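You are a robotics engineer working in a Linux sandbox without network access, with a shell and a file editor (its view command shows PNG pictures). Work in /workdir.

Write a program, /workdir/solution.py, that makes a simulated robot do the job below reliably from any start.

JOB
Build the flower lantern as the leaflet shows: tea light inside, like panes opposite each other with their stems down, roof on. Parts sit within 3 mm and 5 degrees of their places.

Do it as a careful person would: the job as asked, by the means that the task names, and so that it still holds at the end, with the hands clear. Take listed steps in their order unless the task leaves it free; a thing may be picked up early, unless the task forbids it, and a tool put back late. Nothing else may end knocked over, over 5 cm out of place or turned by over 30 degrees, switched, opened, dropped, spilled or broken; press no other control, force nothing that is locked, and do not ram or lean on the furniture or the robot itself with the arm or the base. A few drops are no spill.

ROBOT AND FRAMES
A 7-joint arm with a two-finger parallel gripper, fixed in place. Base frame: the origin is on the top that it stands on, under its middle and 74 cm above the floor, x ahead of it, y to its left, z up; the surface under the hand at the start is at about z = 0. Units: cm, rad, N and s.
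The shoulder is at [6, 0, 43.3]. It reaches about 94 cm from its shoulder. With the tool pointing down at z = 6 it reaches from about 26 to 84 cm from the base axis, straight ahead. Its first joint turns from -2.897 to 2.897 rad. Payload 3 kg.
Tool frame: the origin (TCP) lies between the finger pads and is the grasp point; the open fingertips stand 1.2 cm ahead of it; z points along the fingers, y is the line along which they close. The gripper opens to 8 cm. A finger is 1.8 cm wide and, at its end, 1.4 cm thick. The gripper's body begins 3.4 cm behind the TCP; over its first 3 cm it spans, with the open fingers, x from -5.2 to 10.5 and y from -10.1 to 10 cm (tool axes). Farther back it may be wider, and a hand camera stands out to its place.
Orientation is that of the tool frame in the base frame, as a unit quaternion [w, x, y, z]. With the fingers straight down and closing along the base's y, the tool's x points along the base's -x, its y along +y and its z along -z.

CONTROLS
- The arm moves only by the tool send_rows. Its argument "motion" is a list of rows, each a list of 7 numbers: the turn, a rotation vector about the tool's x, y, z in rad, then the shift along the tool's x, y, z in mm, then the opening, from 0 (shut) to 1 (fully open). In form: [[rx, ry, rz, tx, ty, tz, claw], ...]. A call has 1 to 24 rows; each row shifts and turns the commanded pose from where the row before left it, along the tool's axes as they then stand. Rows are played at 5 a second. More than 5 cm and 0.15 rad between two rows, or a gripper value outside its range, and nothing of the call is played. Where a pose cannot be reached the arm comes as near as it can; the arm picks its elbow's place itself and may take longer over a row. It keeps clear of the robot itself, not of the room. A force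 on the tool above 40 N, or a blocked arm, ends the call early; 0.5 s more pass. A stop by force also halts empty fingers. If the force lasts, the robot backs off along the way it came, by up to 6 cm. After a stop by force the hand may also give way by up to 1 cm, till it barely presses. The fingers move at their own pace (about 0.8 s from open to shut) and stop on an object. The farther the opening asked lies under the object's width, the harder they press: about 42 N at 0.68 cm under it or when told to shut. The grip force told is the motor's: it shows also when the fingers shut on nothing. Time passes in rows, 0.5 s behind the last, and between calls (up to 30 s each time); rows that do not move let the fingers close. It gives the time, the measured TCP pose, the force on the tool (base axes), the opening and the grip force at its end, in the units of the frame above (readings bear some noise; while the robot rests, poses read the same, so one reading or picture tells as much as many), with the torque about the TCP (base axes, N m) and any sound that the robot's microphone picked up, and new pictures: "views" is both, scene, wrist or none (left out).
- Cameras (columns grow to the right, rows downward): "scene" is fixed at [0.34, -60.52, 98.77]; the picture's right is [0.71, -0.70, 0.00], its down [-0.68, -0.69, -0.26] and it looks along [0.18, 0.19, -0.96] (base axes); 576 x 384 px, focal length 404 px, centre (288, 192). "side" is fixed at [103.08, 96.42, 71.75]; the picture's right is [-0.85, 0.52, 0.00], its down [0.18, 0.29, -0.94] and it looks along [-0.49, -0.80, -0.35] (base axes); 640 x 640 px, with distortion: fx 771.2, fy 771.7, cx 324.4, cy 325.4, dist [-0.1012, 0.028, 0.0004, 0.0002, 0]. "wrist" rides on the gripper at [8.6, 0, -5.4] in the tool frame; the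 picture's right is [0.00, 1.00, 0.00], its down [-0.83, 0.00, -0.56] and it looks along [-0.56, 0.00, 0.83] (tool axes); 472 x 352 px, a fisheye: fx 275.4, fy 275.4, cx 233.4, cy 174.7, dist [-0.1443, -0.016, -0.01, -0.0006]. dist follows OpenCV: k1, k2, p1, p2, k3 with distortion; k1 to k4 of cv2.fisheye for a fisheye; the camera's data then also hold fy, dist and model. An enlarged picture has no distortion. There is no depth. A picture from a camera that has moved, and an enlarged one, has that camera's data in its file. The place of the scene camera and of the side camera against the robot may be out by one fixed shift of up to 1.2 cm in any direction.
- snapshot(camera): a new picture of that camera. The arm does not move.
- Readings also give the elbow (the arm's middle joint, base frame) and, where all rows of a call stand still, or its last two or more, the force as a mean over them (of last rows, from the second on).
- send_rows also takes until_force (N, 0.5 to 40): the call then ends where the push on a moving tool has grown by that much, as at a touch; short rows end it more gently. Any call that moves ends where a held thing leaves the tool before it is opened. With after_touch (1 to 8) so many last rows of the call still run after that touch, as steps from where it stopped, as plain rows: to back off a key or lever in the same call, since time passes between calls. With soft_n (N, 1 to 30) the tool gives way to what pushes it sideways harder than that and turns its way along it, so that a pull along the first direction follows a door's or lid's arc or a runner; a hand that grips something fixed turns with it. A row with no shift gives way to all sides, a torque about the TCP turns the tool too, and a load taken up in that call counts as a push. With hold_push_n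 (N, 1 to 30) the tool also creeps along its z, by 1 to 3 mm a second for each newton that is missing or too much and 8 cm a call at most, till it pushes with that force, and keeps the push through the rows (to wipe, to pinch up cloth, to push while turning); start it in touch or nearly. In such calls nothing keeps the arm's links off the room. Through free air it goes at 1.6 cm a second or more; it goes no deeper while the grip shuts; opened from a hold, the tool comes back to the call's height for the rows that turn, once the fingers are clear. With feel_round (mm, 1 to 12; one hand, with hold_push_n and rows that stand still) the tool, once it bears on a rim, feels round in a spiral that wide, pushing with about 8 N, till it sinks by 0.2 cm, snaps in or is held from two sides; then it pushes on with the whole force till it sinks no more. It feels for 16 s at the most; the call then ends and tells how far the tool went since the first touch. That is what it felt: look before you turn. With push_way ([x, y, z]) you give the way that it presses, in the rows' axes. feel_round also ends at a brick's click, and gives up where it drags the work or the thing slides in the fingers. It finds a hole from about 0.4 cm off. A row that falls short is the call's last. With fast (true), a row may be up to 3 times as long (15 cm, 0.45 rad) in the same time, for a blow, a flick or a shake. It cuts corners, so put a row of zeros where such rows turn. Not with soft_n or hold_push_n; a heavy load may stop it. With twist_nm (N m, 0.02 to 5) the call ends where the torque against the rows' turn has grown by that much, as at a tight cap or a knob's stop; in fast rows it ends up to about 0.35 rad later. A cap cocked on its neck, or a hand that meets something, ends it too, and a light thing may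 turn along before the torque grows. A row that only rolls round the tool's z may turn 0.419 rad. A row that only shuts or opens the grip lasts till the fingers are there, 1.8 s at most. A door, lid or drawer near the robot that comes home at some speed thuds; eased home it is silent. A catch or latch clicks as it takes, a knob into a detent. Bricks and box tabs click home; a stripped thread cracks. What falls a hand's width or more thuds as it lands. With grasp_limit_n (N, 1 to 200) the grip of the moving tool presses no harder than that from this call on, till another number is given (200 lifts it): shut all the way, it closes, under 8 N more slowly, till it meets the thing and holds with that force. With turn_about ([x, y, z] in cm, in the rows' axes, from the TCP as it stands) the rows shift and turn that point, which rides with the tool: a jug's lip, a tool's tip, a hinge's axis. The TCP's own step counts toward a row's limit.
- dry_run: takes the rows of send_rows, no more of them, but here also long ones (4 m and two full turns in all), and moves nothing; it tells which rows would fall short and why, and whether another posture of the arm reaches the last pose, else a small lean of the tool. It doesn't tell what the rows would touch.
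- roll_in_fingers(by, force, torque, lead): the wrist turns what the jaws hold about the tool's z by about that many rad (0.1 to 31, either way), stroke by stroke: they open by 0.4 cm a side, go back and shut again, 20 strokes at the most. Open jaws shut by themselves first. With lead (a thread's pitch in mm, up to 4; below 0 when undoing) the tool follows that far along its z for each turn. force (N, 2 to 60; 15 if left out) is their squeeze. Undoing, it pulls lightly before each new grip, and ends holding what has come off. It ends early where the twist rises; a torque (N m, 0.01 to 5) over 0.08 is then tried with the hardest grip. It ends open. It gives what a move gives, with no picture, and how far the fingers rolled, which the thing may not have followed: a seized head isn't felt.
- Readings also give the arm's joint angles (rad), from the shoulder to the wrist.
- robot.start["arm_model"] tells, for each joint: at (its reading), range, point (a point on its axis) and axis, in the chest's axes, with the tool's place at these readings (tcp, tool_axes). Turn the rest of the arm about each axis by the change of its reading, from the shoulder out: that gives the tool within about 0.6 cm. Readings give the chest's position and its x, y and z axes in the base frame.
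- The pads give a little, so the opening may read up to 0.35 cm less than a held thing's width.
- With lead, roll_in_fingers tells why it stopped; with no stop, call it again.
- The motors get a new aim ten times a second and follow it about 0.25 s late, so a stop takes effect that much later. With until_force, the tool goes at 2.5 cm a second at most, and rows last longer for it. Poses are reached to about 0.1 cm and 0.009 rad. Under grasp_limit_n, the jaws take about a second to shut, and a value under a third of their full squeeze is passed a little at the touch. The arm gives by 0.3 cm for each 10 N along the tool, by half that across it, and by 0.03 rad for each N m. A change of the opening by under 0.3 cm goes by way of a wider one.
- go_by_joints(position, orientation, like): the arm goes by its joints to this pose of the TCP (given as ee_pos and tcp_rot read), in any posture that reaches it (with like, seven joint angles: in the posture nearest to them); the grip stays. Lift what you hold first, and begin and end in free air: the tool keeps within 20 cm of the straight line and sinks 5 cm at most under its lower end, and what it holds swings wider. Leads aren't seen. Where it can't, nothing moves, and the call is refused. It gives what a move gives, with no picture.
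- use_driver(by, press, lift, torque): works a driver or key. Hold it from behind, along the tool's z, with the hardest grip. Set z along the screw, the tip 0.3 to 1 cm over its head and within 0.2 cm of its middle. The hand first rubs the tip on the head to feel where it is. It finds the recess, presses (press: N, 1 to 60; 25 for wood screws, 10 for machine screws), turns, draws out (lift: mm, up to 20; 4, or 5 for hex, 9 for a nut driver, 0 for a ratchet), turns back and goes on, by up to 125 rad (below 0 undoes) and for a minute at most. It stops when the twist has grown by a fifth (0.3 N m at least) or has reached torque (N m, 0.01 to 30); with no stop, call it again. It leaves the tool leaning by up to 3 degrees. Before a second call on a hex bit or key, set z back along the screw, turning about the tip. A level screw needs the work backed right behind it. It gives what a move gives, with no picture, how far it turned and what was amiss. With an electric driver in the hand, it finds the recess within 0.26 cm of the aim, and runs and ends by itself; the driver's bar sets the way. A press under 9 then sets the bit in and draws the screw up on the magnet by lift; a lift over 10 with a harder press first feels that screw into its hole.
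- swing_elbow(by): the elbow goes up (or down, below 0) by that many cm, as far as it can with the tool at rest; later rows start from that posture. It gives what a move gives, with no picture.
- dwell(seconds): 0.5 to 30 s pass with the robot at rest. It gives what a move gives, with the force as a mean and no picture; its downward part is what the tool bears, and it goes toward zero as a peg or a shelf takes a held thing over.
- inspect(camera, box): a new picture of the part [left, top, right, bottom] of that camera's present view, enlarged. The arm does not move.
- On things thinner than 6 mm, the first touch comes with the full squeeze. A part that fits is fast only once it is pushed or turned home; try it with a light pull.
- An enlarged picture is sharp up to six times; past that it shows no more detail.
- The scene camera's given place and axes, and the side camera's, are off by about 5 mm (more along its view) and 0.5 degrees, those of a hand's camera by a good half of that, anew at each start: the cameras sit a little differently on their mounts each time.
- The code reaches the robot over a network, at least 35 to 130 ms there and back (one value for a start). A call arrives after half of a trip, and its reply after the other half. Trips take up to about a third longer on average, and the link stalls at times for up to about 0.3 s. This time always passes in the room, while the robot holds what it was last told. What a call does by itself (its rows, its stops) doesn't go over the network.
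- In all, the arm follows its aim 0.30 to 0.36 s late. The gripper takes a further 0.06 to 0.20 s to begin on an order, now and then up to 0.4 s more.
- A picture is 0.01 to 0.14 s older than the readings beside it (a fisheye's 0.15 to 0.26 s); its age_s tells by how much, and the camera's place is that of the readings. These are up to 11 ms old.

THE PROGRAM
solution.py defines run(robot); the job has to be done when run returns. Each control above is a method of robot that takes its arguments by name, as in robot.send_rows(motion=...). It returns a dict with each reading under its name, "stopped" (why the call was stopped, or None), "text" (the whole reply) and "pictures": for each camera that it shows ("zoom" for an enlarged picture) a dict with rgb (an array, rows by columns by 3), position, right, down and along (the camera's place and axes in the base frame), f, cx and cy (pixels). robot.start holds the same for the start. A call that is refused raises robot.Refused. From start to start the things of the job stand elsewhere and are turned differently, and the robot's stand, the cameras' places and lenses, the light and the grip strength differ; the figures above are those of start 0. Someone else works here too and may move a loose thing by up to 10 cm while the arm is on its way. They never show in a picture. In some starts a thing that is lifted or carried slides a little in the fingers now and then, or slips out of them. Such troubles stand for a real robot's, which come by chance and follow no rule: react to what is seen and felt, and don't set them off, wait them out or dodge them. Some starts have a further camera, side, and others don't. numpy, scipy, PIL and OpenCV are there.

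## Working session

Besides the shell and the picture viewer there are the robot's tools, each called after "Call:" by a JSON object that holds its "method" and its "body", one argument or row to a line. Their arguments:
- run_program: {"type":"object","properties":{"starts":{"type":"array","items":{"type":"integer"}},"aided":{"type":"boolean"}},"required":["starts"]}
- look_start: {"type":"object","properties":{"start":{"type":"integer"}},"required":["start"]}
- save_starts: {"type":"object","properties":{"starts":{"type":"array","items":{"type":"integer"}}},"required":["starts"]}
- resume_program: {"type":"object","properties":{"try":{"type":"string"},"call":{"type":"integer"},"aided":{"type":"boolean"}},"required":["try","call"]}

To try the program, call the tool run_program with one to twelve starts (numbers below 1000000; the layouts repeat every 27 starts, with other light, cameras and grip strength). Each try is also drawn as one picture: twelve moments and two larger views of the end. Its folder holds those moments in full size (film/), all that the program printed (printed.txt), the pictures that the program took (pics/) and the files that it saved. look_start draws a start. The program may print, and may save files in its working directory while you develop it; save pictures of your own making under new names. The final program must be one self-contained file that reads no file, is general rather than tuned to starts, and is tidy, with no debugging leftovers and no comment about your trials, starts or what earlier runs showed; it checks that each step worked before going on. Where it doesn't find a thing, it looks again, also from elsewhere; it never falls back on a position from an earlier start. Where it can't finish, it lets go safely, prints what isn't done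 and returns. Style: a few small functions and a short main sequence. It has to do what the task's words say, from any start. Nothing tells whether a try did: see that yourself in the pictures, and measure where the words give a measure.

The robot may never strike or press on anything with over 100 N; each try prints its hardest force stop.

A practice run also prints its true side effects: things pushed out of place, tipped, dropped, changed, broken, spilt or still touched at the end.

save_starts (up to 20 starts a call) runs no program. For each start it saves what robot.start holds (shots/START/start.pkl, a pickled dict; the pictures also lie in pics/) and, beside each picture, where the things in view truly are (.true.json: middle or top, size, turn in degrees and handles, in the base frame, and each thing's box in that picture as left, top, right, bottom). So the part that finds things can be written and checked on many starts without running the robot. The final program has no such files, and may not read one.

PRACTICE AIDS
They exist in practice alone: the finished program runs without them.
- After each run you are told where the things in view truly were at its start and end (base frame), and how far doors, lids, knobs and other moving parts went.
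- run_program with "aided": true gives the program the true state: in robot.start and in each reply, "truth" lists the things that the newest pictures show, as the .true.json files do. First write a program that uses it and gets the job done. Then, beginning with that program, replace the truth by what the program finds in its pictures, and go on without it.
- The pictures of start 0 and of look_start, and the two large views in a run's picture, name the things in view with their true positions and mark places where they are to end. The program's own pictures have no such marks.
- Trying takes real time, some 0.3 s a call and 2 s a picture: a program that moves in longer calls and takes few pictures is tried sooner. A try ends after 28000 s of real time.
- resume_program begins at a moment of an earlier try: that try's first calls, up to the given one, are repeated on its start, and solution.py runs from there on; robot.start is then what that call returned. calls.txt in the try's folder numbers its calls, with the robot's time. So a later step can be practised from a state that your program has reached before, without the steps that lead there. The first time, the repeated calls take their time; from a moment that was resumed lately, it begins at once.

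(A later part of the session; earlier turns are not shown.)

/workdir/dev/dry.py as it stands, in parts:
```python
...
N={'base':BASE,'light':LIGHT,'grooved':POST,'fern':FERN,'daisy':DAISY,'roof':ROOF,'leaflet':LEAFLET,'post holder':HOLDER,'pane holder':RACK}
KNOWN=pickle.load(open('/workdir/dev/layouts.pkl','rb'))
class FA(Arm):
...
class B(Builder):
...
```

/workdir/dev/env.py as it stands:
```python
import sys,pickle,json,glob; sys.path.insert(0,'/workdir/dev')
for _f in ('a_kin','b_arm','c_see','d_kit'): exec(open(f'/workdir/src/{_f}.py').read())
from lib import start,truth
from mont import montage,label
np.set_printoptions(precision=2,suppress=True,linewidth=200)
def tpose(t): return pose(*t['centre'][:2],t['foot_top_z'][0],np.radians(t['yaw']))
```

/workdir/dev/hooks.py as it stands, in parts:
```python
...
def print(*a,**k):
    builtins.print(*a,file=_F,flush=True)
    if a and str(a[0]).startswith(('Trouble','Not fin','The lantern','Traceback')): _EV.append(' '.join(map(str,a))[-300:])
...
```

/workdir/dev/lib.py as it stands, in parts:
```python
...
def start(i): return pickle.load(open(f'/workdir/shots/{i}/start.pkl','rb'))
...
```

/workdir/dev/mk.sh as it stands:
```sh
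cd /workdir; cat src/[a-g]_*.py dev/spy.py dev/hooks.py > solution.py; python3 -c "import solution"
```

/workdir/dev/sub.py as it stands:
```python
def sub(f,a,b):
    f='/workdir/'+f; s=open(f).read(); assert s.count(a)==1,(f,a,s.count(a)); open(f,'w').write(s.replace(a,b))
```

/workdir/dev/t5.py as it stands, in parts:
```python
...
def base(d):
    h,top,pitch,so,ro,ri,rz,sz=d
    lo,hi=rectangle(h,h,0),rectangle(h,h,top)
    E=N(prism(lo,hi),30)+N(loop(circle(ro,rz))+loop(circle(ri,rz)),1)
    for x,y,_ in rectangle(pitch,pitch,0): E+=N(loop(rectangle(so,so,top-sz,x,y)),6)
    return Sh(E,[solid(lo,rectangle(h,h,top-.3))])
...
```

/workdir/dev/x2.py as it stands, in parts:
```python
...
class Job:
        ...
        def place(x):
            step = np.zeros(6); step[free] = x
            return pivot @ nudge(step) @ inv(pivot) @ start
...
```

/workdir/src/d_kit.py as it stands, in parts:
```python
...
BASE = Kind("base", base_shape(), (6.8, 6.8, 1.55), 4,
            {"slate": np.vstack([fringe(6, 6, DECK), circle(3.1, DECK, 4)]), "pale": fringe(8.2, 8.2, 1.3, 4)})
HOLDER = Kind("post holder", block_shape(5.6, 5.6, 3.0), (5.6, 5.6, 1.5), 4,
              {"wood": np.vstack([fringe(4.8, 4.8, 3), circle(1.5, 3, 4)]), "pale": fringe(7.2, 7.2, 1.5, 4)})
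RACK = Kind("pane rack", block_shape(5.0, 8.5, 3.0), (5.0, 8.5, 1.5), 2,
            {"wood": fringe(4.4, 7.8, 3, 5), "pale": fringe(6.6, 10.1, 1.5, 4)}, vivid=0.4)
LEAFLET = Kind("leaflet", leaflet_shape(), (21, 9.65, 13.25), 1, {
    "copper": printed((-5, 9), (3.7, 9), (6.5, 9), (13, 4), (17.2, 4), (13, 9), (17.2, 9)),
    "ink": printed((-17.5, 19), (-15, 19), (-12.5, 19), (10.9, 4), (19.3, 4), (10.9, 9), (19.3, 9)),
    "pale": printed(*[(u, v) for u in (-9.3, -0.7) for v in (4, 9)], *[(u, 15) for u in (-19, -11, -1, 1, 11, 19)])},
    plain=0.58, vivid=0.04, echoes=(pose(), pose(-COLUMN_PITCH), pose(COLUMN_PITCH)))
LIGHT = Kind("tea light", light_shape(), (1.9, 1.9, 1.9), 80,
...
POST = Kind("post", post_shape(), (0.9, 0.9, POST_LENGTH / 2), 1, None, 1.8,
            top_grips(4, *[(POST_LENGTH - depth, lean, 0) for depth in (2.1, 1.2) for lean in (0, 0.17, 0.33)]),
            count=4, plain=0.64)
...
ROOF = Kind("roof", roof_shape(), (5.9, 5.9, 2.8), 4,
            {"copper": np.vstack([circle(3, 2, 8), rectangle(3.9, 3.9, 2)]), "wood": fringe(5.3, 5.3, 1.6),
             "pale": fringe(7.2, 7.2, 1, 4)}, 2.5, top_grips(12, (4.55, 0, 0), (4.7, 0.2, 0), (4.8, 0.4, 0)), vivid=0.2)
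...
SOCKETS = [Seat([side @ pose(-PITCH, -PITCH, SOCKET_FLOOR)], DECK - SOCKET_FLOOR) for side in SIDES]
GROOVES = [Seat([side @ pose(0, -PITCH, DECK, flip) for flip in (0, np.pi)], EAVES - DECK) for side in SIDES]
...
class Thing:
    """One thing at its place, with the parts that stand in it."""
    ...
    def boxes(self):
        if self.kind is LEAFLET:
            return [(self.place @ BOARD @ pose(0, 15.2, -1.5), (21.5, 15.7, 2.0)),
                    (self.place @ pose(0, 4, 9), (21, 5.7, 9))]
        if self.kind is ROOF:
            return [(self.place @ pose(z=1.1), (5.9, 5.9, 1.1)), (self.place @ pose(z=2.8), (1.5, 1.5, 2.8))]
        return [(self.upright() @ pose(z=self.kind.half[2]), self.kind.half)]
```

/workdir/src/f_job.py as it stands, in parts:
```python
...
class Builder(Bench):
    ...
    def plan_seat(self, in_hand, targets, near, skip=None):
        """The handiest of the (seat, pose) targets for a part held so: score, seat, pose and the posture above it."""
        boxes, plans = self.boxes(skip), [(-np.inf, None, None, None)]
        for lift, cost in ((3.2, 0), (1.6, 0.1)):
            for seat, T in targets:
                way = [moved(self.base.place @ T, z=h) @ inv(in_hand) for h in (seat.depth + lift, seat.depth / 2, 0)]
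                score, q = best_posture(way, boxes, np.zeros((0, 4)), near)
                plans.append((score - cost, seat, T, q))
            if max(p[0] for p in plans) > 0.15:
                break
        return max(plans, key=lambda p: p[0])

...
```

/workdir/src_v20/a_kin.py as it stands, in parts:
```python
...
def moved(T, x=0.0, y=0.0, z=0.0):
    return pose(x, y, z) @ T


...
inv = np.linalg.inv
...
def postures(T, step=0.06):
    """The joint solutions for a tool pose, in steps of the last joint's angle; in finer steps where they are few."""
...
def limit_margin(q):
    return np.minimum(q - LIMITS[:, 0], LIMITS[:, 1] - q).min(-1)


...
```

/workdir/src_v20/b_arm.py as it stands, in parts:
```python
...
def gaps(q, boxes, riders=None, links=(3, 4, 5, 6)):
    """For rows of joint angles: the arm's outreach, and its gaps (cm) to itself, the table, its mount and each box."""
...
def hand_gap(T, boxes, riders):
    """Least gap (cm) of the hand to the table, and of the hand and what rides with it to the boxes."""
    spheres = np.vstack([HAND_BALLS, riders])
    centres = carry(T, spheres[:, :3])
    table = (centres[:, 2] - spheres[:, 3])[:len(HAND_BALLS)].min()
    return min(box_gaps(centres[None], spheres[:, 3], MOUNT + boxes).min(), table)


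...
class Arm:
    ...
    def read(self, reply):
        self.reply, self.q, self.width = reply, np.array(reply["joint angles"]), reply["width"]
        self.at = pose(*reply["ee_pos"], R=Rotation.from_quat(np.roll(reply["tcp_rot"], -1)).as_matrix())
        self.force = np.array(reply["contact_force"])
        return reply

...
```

```bash
cd /workdir && grep -v '^   ' runs/022_start10/log.txt | grep -vE 'confirm|COLOUR' | sed -n '/forced drop lift fern/,/forced drop lift daisy/p' | cut -c1-190 | head -50; echo; grep -E 'Trouble|see_held|left the tool|PLAN_GRIP|clasp' runs/022_start55107/log.txt | sed -n '/forced drop lift post/,/forced drop lift daisy/p' | cut -c1-170
```

```text
Trouble forced drop lift fern pane [ 20.2 -42.6  14.7]
Trouble: the fern pane has slipped out
SURVEY missing []
LOC take_stock pane rack ok 0.86 pic [76] f512 [ 25.6 -46.2   1.5] d [ 0.   -0.04  0.  ] [ 0.     0.    -0.009] ERR [ 0.02  0.02 -0.  ] yaw -0.5 tilt 0
LOC take_stock fern pane ok 0.79 pic [76] f512 [ 31.1 -49.8   6. ] d [-0.01 -0.01 -0.  ] [-0.     0.    -0.003] ERR [ 0.02 -0.03 -0.05] yaw -0.6 tilt 0
READ_FLOWER True daisy pane [ 31.1 -49.8   6. ]
LOC take_stock fern pane NO 0.20 pic [76] f512 [ 27.5 -47.4   6. ] d [-0.  0.  0.] [ 0.  0. -0.] ERR [ 3.65 -2.4  -0.05] yaw -0.5 tilt 0
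LOC take_stock fern pane ok 0.84 pic [76] f512 [ 23.8 -45.    6. ] d [-0.03 -0.03 -0.  ] [-0.001  0.    -0.002] ERR [-0.01 -0.01 -0.05] yaw -0.6 tilt 0
READ_FLOWER True daisy pane [ 23.8 -45.    6. ]
LOC take_stock fern pane ok 0.87 pic [76] f512 [ 20.2 -42.7   6. ] d [-0.09 -0.   -0.  ] [ 0.032 -0.002 -0.006] ERR [-0.11 -0.02 -0.05] yaw -0.8 tilt 2
READ_FLOWER True fern pane [ 20.2 -42.7   6. ]
PLAN_GRIP fern pane h 9.4 lean 0.20 q [-1.32  0.35 -0.01  2.54 -0.88  0.19 -1.45]
LOC clasp fern pane ok 0.86 pic [77] f526 [ 20.2 -42.8   6. ] d [-0.01 -0.06  0.  ] [ 0.001 -0.     0.009] ERR [-0.06 -0.06 -0.06] yaw -0.3 tilt 2
LOC see_held fern pane ok 0.82 pic [78] f350 [ 20.5 -42.8  10.3] d [ 0.07 -0.04 -0.05] [0.001 0.008 0.003] ERR [-0.01  0.01 -0.06] yaw -0.3 tilt 2
Trouble: the fern pane's seat can't be reached
SURVEY missing []
LOC take_stock pane rack ok 0.87 pic [85] f522 [ 25.6 -46.2   1.5] d [0.  0.1 0. ] [ 0.     0.    -0.001] ERR [-0.    0.03 -0.  ] yaw -0.2 tilt 0
LOC take_stock fern pane ok 0.98 pic [85] f522 [ 31.1 -49.8   6. ] d [ 0.    0.01 -0.  ] [-0.    -0.001  0.002] ERR [-0.09  0.02 -0.05] yaw -0.1 tilt 0
READ_FLOWER True daisy pane [ 31.1 -49.8   6. ]
LOC take_stock fern pane NO 0.27 pic [85] f522 [ 27.4 -47.4   6. ] d [0. 0. 0.] [ 0.  0. -0.] ERR [ 3.64 -2.37 -0.05] yaw -0.2 tilt 0
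LOC take_stock fern pane ok 0.82 pic [85] f522 [ 23.8 -45.    6. ] d [-0.03 -0.04 -0.  ] [-0.001  0.001 -0.007] ERR [-0.03 -0.   -0.05] yaw -0.6 tilt 0
READ_FLOWER True daisy pane [ 23.8 -45.    6. ]
LOC take_stock fern pane NO 0.23 pic [85] f522 [ 20.1 -42.6   6. ] d [0. 0. 0.] [ 0.  0. -0.] ERR [-3.73  2.44 -0.05] yaw -0.2 tilt 0
Trouble: the fern pane's seat can't be reached
SURVEY missing []
LOC take_stock pane rack ok 0.81 pic [91] f518 [ 25.6 -46.2   1.5] d [-0.    0.03  0.  ] [ 0.     0.    -0.002] ERR [ 0.02  0.04 -0.  ] yaw -0.2 tilt 0
LOC take_stock fern pane ok 0.77 pic [91] f518 [ 31.2 -49.8   6. ] d [-0.01 -0.02 -0.  ] [ 0.001 -0.001 -0.006] ERR [-0.04 -0.   -0.05] yaw -0.6 tilt 0
READ_FLOWER True daisy pane [ 31.2 -49.8   6. ]
LOC take_stock fern pane NO 0.30 pic [91] f518 [ 27.5 -47.4   6. ] d [0. 0. 0.] [0. 0. 0.] ERR [ 3.66 -2.36 -0.05] yaw -0.2 tilt 0
LOC take_stock fern pane ok 0.82 pic [91] f518 [ 23.8 -45.    6. ] d [ 0.   -0.03 -0.  ] [ 0.001 -0.001 -0.004] ERR [ 0.01  0.03 -0.05] yaw -0.5 tilt 0
READ_FLOWER True daisy pane [ 23.8 -45.    6. ]
LOC take_stock fern pane NO 0.49 pic [91] f518 [ 20.1 -42.5   6. ] d [0. 0. 0.] [0. 0. 0.] ERR [-3.7   2.46 -0.05] yaw -0.2 tilt 0
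Trouble: the fern pane's seat can't be reached
SURVEY missing []
LOC take_stock pane rack ok 0.87 pic [97] f524 [ 25.6 -46.2   1.5] d [ 0.15 -0.08  0.  ] [ 0.     0.    -0.001] ERR [0.01 0.03 0.  ] yaw -0.2 tilt 0
LOC take_stock fern pane ok 0.97 pic [97] f524 [ 31.1 -49.8   6. ] d [-0.01  0.    0.  ] [ 0.    -0.001  0.002] ERR [-0.07  0.   -0.05] yaw -0.1 tilt 0
READ_FLOWER True daisy pane [ 31.1 -49.8   6. ]
LOC take_stock fern pane NO 0.29 pic [97] f524 [ 27.5 -47.4   6.1] d [0. 0. 0.] [0. 0. 0.] ERR [ 3.65 -2.38 -0.05] yaw -0.2 tilt 0
LOC take_stock fern pane ok 0.81 pic [97] f524 [ 23.8 -45.    6. ] d [-0.03 -0.04  0.  ] [-0.001  0.    -0.009] ERR [-0.01 -0.02 -0.05] yaw -0.7 tilt 0
READ_FLOWER True daisy pane [ 23.8 -45.    6. ]
LOC take_stock fern pane NO 0.18 pic [97] f524 [ 20.1 -42.6   6.1] d [0. 0. 0.] [0. 0. 0.] ERR [-3.71  2.44 -0.05] yaw -0.2 tilt 0
LOC see_held fern pane ok 0.89 pic [98] f350 [  9.3 -23.9  20.1] d [ 0.12 -0.07 -0.06] [-0.001 -0.001 -0.005] ERR [ 0.02  0.01 -0.  ] yaw -0.1 tilt 0
LOC put base ok 0.87 pic [99] f555 [  9.8 -28.1   1.6] d [ 0.18 -0.03  0.  ] [ 0.  0. -0.] ERR [-0.03 -0.   -0.05] yaw -0.4 tilt 0
LOWER True fern pane [ 0.08 -0.01 -0.06] yaw -0.2 up [-0.001 -0.001]
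LOC at_home fern pane ok 0.82 pic [100] f553 [  9.6 -23.9   7.8] d [-0.05 -0.03 -0.01] [-0.004 -0.002  0.002] ERR [ 0.05 -0.   -0.06] yaw -0.2 tilt 0
PLAN_GRIP daisy pane h 9.4 lean 0.20 q [-1.11  0.52 -0.    2.21 -0.51  0.35 -1.63]
LOC clasp daisy pane ok 0.86 pic [101] f522 [ 31.2 -49.8   6. ] d [ 0.   -0.04  0.  ] [ 0.001 -0.    -0.   ] ERR [-0.04 -0.02 -0.05] yaw -0.1 tilt 0
LOC see_held daisy pane ok 0.85 pic [102] f352 [ 31.3 -49.8  10.4] d [ 0.   -0.02 -0.04] [-0.005  0.008  0.   ] ERR [ 0.12  0.04 -0.1 ] yaw -0.1 tilt 0
Trouble forced drop lift daisy pane [ 31.2 -49.8  14.7]

Trouble forced drop lift post [ 30.3 -20.2  15.6]
Trouble: the post has slipped out
PLAN_GRIP post h 10.2 lean 0.00 q [-1.02  0.4   0.44  2.44  2.66 -0.37 -3.13]
LOC clasp post ok 0.97 pic [45] f541 [ 30.3 -20.3   7.2] d [-0.01  0.01 -0.  ] [-0.   -0.    0.01] ERR [-0.01  0.02 -0.05] yaw 0.6 tilt 0
LOC see_held post ok 0.95 pic [46] f331 [ 30.3 -20.3  11.7] d [ 0.04  0.   -0.01] [0.001 0.003 0.003] ERR [ 0.04 -0.02 -0.03] yaw 0.7 tilt 0
LOC see_held post ok 0.96 pic [47] f331 [ 17.  -46.3  12. ] d [ 0.07 -0.01 -0.01] [ 0.001 -0.007  0.001] ERR [-0.01 -0.08 -0.04] yaw 0.0 tilt 0
PLAN_GRIP post h 10.2 lean 0.00 q [-1.33  0.39  0.49  2.48  2.6  -0.36 -1.75]
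LOC clasp post ok 0.99 pic [50] f541 [ 23.4 -25.1   7.2] d [-0.06  0.11  0.  ] [-0.    -0.     0.002] ERR [-0.04  0.04 -0.05] yaw -0.1 tilt 0
Trouble: the post has slipped out
   179 send 244.3 [23.38, -25.03, 15.67] F [ 0.  -0.4 -0.1] T [0.03, 0.01, 0.0] w 0.0 23.8 stopped in row 1: the held thing left the tool; the commande 
PLAN_GRIP post h 10.2 lean -0.17 q [-1.28  0.29 -0.    2.62 -2.33 -0.21  1.25]
LOC clasp post ok 0.95 pic [61] f488 [ 23.4 -25.1   7.2] d [0.08 0.02 0.  ] [-0.     0.     0.006] ERR [ 0.09 -0.08 -0.05] yaw 0.1 tilt 0
LOC see_held post ok 0.95 pic [62] f313 [ 23.4 -25.1  11.5] d [-0.09 -0.04  0.  ] [-0.002  0.009  0.003] ERR [ 0.07 -0.04  0.01] yaw 0.4 tilt 0
LOC see_held post ok 0.96 pic [63] f313 [ 15.  -38.1  11.9] d [-0.07 -0.03 -0.02] [-0.001  0.005  0.004] ERR [-0.05 -0.05 -0.07] yaw -0.0 tilt 0
PLAN_GRIP post h 10.2 lean 0.00 q [-0.42  0.32 -0.54  2.62 -2.55 -0.29  0.23]
LOC clasp post ok 0.98 pic [66] f541 [ 24.4 -19.2   7.2] d [-0.04  0.04  0.  ] [-0.    -0.     0.003] ERR [ 0.05 -0.02 -0.05] yaw -0.2 tilt 0
LOC see_held post ok 0.95 pic [67] f329 [ 24.4 -19.2  11.6] d [-0.02  0.06  0.  ] [-0.    -0.003  0.004] ERR [-0.05  0.07 -0.01] yaw 0.1 tilt 0
LOC see_held post ok 0.98 pic [68] f329 [ 23.2 -36.1  12. ] d [-0.02  0.09  0.  ] [ 0.005 -0.     0.005] ERR [ 0.04 -0.04 -0.04] yaw 0.3 tilt 0
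PLAN_GRIP fern pane h 8.5 lean 0.00 q [-1.17  0.8  -0.03  1.67  0.04  0.67  0.11]
LOC clasp fern pane ok 0.88 pic [71] f469 [ 30.5 -63.    6. ] d [ 0.09 -0.03  0.  ] [-0.     0.     0.011] ERR [-0.02 -0.09 -0.05] yaw 0.4 tilt 0
LOC see_held fern pane ok 0.92 pic [72] f311 [ 30.5 -62.9  10.6] d [-0.05 -0.01  0.03] [0.001 0.    0.001] ERR [-0.04 -0.05  0.07] yaw 0.6 tilt 0
LOC see_held fern pane ok 0.83 pic [73] f311 [ 21.1 -45.3  21.7] d [-0.05 -0.01  0.05] [0.    0.004 0.002] ERR [ 0.01 -0.05  0.02] yaw 0.5 tilt 0
PLAN_GRIP fern pane h 8.5 lean 0.00 q [-1.33  0.79 -0.    1.7   0.    0.66 -0.01]
LOC clasp fern pane ok 0.89 pic [76] f465 [ 22.  -65.2   6.1] d [ 0.07 -0.08 -0.  ] [0.    0.    0.004] ERR [-0.04 -0.07 -0.05] yaw 0.4 tilt 0
LOC see_held fern pane ok 0.91 pic [77] f311 [ 21.9 -65.1  10.4] d [-0.    0.01 -0.04] [ 0.001  0.006 -0.002] ERR [ 0.03 -0.02 -0.01] yaw 0.3 tilt 0
Trouble forced drop lift fern pane [ 22.  -65.1  13.7]
Trouble: the fern pane has slipped out
PLAN_GRIP fern pane h 8.5 lean 0.00 q [-1.33  0.79  0.    1.69 -0.    0.66 -0.01]
LOC clasp fern pane ok 0.90 pic [84] f464 [ 22.3 -65.1   6. ] d [ 0.05  0.06 -0.  ] [0.    0.    0.007] ERR [ 0.07 -0.08 -0.07] yaw 0.8 tilt 4
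LOC see_held fern pane ok 0.85 pic [85] f313 [ 22.3 -65.1   8.4] d [-0.01 -0.05 -2.05] [-0.001 -0.002  0.003] ERR [-0.07  0.04  0.16] yaw -0.0 tilt 4
Trouble: the fern pane slid in the fingers and was set back
PLAN_GRIP fern pane h 9.4 lean 0.00 q [-1.33  0.77 -0.    1.69  0.    0.67 -0.01]
LOC clasp fern pane ok 0.89 pic [92] f501 [ 21.7 -65.4   6. ] d [ 0.06 -0.02 -0.  ] [0.001 0.    0.005] ERR [-0.03 -0.14  0.03] yaw 0.4 tilt 5
   339 send 472.9 [21.08, -65.58, 14.57] F [-0.6 -0.4 -0.7] T [-0.02, 0.0, 0.03] w 0.01 21.2 stopped in row 8: the held thing left the tool; the commande 
Trouble: the fern pane has slipped out
PLAN_GRIP fern pane h 8.5 lean 0.00 q [-1.32  0.79 -0.01  1.69  0.01  0.66 -0.01]
LOC clasp fern pane ok 0.90 pic [99] f466 [ 21.6 -65.3   6. ] d [ 0.04 -0.   -0.  ] [-0.001  0.     0.008] ERR [ 0.   -0.04  0.02] yaw 0.4 tilt 6
LOC see_held fern pane ok 0.92 pic [100] f311 [ 21.1 -65.4  10.4] d [-0.05 -0.03 -0.01] [-0.002  0.004  0.001] ERR [-0.03 -0.08 -0.05] yaw -0.5 tilt 6
LOC see_held fern pane ok 0.93 pic [101] f311 [ 19.2 -37.1  21.8] d [-0.06 -0.03  0.08] [-0.002 -0.003  0.   ] ERR [ 0.07 -0.01  0.03] yaw -0.2 tilt 0
PLAN_GRIP daisy pane h 8.5 lean 0.00 q [-1.14  0.82  0.01  1.64 -0.01  0.69 -2.95]
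LOC clasp daisy pane ok 0.88 pic [104] f466 [ 34.8 -61.9   6. ] d [-0.02  0.04 -0.  ] [ 0.    -0.     0.006] ERR [-0.01 -0.06 -0.05] yaw 0.6 tilt 0
LOC see_held daisy pane ok 0.90 pic [105] f311 [ 34.8 -61.8  10.4] d [-0.05 -0.02 -0.01] [-0.003 -0.     0.004] ERR [-0.03  0.05 -0.01] yaw -0.1 tilt 0
Trouble forced drop lift daisy pane [ 34.8 -61.8  13.7]
```

```bash
cd /workdir && grep -H 'COLOUR_MATCH leaflet' runs/01[789]_*/log.txt runs/02[012]_*/log.txt | python3 -c "
import sys,re,numpy as np
G=[];B=[]
for l in sys.stdin:
    m=re.match(r'runs/(\S+?)/log.txt:COLOUR_MATCH leaflet (\S+) (\S+) ERR \[(.*?)\] yaw (\S+)',l)
    if not m: continue
    r,c,sh,e,yaw=m.groups(); e=float(np.linalg.norm(np.array(e.split(),float)))
    (G if e<1.2 and abs(float(yaw))<4 else B).append((float(c),float(sh),round(e,1),r[9:]))
print(len(G),sorted(G)[:30]); print(len(B),sorted(B))
"; grep -c 'COLOUR_MATCH leaflet' runs/02[012]_*/log.txt | wc -l; grep -h 'COLOUR_MATCH leaflet' runs/02[012]_*/log.txt | grep -v ERR | head
cat > dev/l10.py <<'EOF'
exec(open('/workdir/dev/dry.py').read().split("def one")[0])
i=int(sys.argv[1])
class R: start=start(i)
b=B(R); b.arm.__class__=FA; arm=b.arm
th=[Thing(next(k for n,k in N.items() if n in t['name']),tpose(t)) for t in KNOWN[i]]
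get=lambda *k:[t for t in th if t.kind in k]
b.base,b.leaflet,b.holder,b.rack=(get(k)[0] for k in (BASE,LEAFLET,HOLDER,RACK))
b.found=get(BASE,LEAFLET,HOLDER,RACK,ROOF); b.base.parts=[Thing(POST,b.base.place@s.poses[0]) for s in SOCKETS]
for g in GROOVES:
    print('groove',(b.base.place@g.poses[0])[:2,3],[round(float(b.plan_seat(inv(grip),[(g,T) for T in g.poses],arm.q)[0]),2) for grip,c in FERN.grips[:4]])
    for grip,c in FERN.grips[:4]:
        for T in g.poses:
            way=[moved(b.base.place@T,z=h)@grip for h in (g.depth+1.6,g.depth/2,0)]
            row=[]
            for W in way:
                q=postures(W)
                if len(q):
                    G=gaps(q,b.boxes(),links=(3,4,5))[1]; f=np.minimum(limit_margin(q),G.min(1)/12); k=f.argmax(); row.append(f'{f[k]:.2f}(l{limit_margin(q)[k]:.2f} g{G[k].argmin()})')
                else: row.append('none')
            if g is GROOVES[2]: print('   ',round(grip[2,3],1),round(grip[2,0],2),round(min(hand_gap(W,b.boxes(),np.zeros((0,4))) for W in way),2),row)
EOF
python3 dev/l10.py 10
```

```text
150 [(0.01, 0.71, 0.5, '55090'), (0.01, 0.85, 0.3, '33004'), (0.01, 0.87, 0.3, '10'), (0.01, 0.89, 0.4, '33004'), (0.01, 0.9, 0.3, '33004'), (0.01, 0.9, 0.4, '10'), (0.01, 0.91, 0.3, '33004'), (0.02, 0.68, 0.7, '54009'), (0.02, 0.75, 0.5, '26012'), (0.02, 0.84, 0.3, '10'), (0.02, 0.86, 0.3, '10'), (0.02, 0.87, 0.4, '10'), (0.02, 0.89, 0.3, '10'), (0.02, 0.89, 0.3, '10'), (0.03, 0.75, 0.1, '22017'), (0.03, 0.84, 0.3, '10'), (0.03, 0.89, 0.4, '10'), (0.03, 0.9, 0.3, '10'), (0.04, 0.81, 0.3, '54009'), (0.04, 0.85, 0.3, '10'), (0.04, 0.86, 0.3, '10'), (0.04, 0.87, 0.2, '10'), (0.04, 0.87, 0.2, '10'), (0.06, 0.85, 0.2, '55107'), (0.06, 0.87, 0.3, '33004'), (0.1, 0.83, 0.5, '55107'), (0.12, 0.86, 0.2, '45511'), (0.13, 0.8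, 0.4, '20007'), (0.14, 0.74, 0.3, '54008'), (0.14, 0.82, 0.1, '33004')]
10 [(0.0, 0.98, 2.9, '54021'), (0.06, 0.57, 10.2, '30001'), (0.09, 0.56, 10.5, '41503'), (0.09, 0.56, 10.5, '41503'), (0.1, 0.52, 1.6, '48517'), (0.1, 0.57, 9.8, '43510'), (0.11, 0.59, 1.8, '10'), (0.12, 0.53, 10.2, '41503'), (0.14, 0.56, 1.8, '10'), (0.28, 0.52, 1.7, '49494')]
30
COLOUR_MATCH leaflet 0.29 0.86 
COLOUR_MATCH leaflet 0.32 0.74 
COLOUR_MATCH leaflet 0.31 0.74 
COLOUR_MATCH leaflet 0.31 0.71 
COLOUR_MATCH leaflet 0.30 0.72 
COLOUR_MATCH leaflet 0.24 0.77 
COLOUR_MATCH leaflet 0.24 0.78 
COLOUR_MATCH leaflet 0.19 0.78 
COLOUR_MATCH leaflet 0.26 0.81 
COLOUR_MATCH leaflet 0.21 0.72 
groove [ 10.09 -32.29] [0.18, 0.16, 0.19, 0.21]
groove [ 13.99 -27.81] [0.08, 0.12, 0.19, 0.09]
groove [  9.51 -23.91] [-inf, -inf, -0.04, -0.03]
    8.5 0.0 1.25 ['0.09(l0.09 g0)', '0.29(l0.29 g0)', '0.33(l0.35 g0)']
    8.5 0.0 1.25 ['0.09(l0.09 g0)', '0.30(l0.30 g0)', '0.33(l0.33 g0)']
    9.4 0.0 2.15 ['0.06(l0.06 g0)', '0.27(l0.27 g0)', '0.35(l0.35 g0)']
    9.4 0.0 2.15 ['0.06(l0.06 g0)', '0.27(l0.27 g0)', '0.35(l0.35 g0)']
    9.4 0.2 1.35 ['0.04(l0.04 g0)', '0.23(l0.23 g0)', '0.36(l0.37 g0)']
    9.4 0.2 1.35 ['0.06(l0.06 g0)', '0.26(l0.26 g0)', '0.34(l0.35 g0)']
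    9.4 -0.2 1.91 ['0.06(l0.06 g0)', '0.26(l0.26 g0)', '0.34(l0.35 g0)']
    9.4 -0.2 1.91 ['0.04(l0.04 g0)', '0.23(l0.23 g0)', '0.36(l0.37 g0)']
groove [  5.61 -28.39] [0.06, 0.1, 0.15, 0.14]
```

```bash
cd /workdir && python3 - <<'EOF'
import sys; sys.path.insert(0,'dev')
from sub import sub
sub('src/d_kit.py','vivid=0.04,','vivid=0.006,')
sub('src/f_job.py','''        for lift, cost in ((3.2, 0), (1.6, 0.1)):
            for seat, T in targets:
                way = [moved(self.base.place @ T, z=h) @ inv(in_hand) for h in (seat.depth + lift, seat.depth / 2, 0)]
''','''        for lift, stages, cost in ((3.2, 3, 0), (1.6, 3, 0.1), (1.4, 6, 0.3)):
            for seat, T in targets:
                heights = np.linspace(seat.depth + lift, 0, stages)
                way = [moved(self.base.place @ T, z=h) @ inv(in_hand) for h in heights]
''')
EOF
python3 dev/l10.py 10 | grep groove; (timeout 570 python3 dev/dry.py 1 2>&1 | tail -5)
```

```text
groove [ 10.09 -32.29] [0.17, 0.21, 0.19, 0.21]
groove [ 13.99 -27.81] [-0.03, -0.06, 0.19, 0.15]
groove [  9.51 -23.91] [-0.24, -0.23, -0.04, -0.03]
groove [  5.61 -28.39] [0.06, 0.09, 0.17, 0.13]
fails []
len mean 49.5 q99 109.6 max 202.5; cpu mean 0.15 max 3.0
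outreach {0: 79, 1: 80, 2: 80, 3: 86, 4: 95, 5: 74, 6: 80, 7: 75, 8: 79, 9: 72, 10: 68, 11: 72, 12: 74, 13: 68, 14: 86, 15: 75, 16: 88, 17: 72, 18: 82, 19: 84, 20: 89, 21: 81, 22: 81, 23: 75, 24: 84, 25: 89, 26: 78}
```

```bash
cd /workdir && python3 - <<'EOF'
import sys; sys.path.insert(0,'dev')
from sub import sub
sub('src/f_job.py','heights = np.linspace(seat.depth + lift, 0, stages)','heights = [seat.depth + lift, *np.linspace(seat.depth, 0, stages)[1:]]')
EOF
python3 dev/l10.py 10 | grep groove; sh dev/mk.sh; awk 'length>120' src/*.py; python3 -c "
import random; random.seed(5)
L=list(range(27)); random.shuffle(L); print([27*random.randrange(2200,30000)+l for l in L])"
```

```text
groove [ 10.09 -32.29] [0.18, 0.16, 0.19, 0.21]
groove [ 13.99 -27.81] [0.08, 0.12, 0.19, 0.09]
groove [  9.51 -23.91] [-0.24, -0.24, -0.04, -0.03]
groove [  5.61 -28.39] [0.06, 0.1, 0.15, 0.14]
[736859, 403957, 200587, 733494, 764649, 123052, 182195, 606120, 605682, 452977, 171483, 176394, 60983, 64113, 244722, 743828, 250021, 206125, 206699, 315333, 336895, 235379, 536485, 659108, 613004, 240578, 220123]
```

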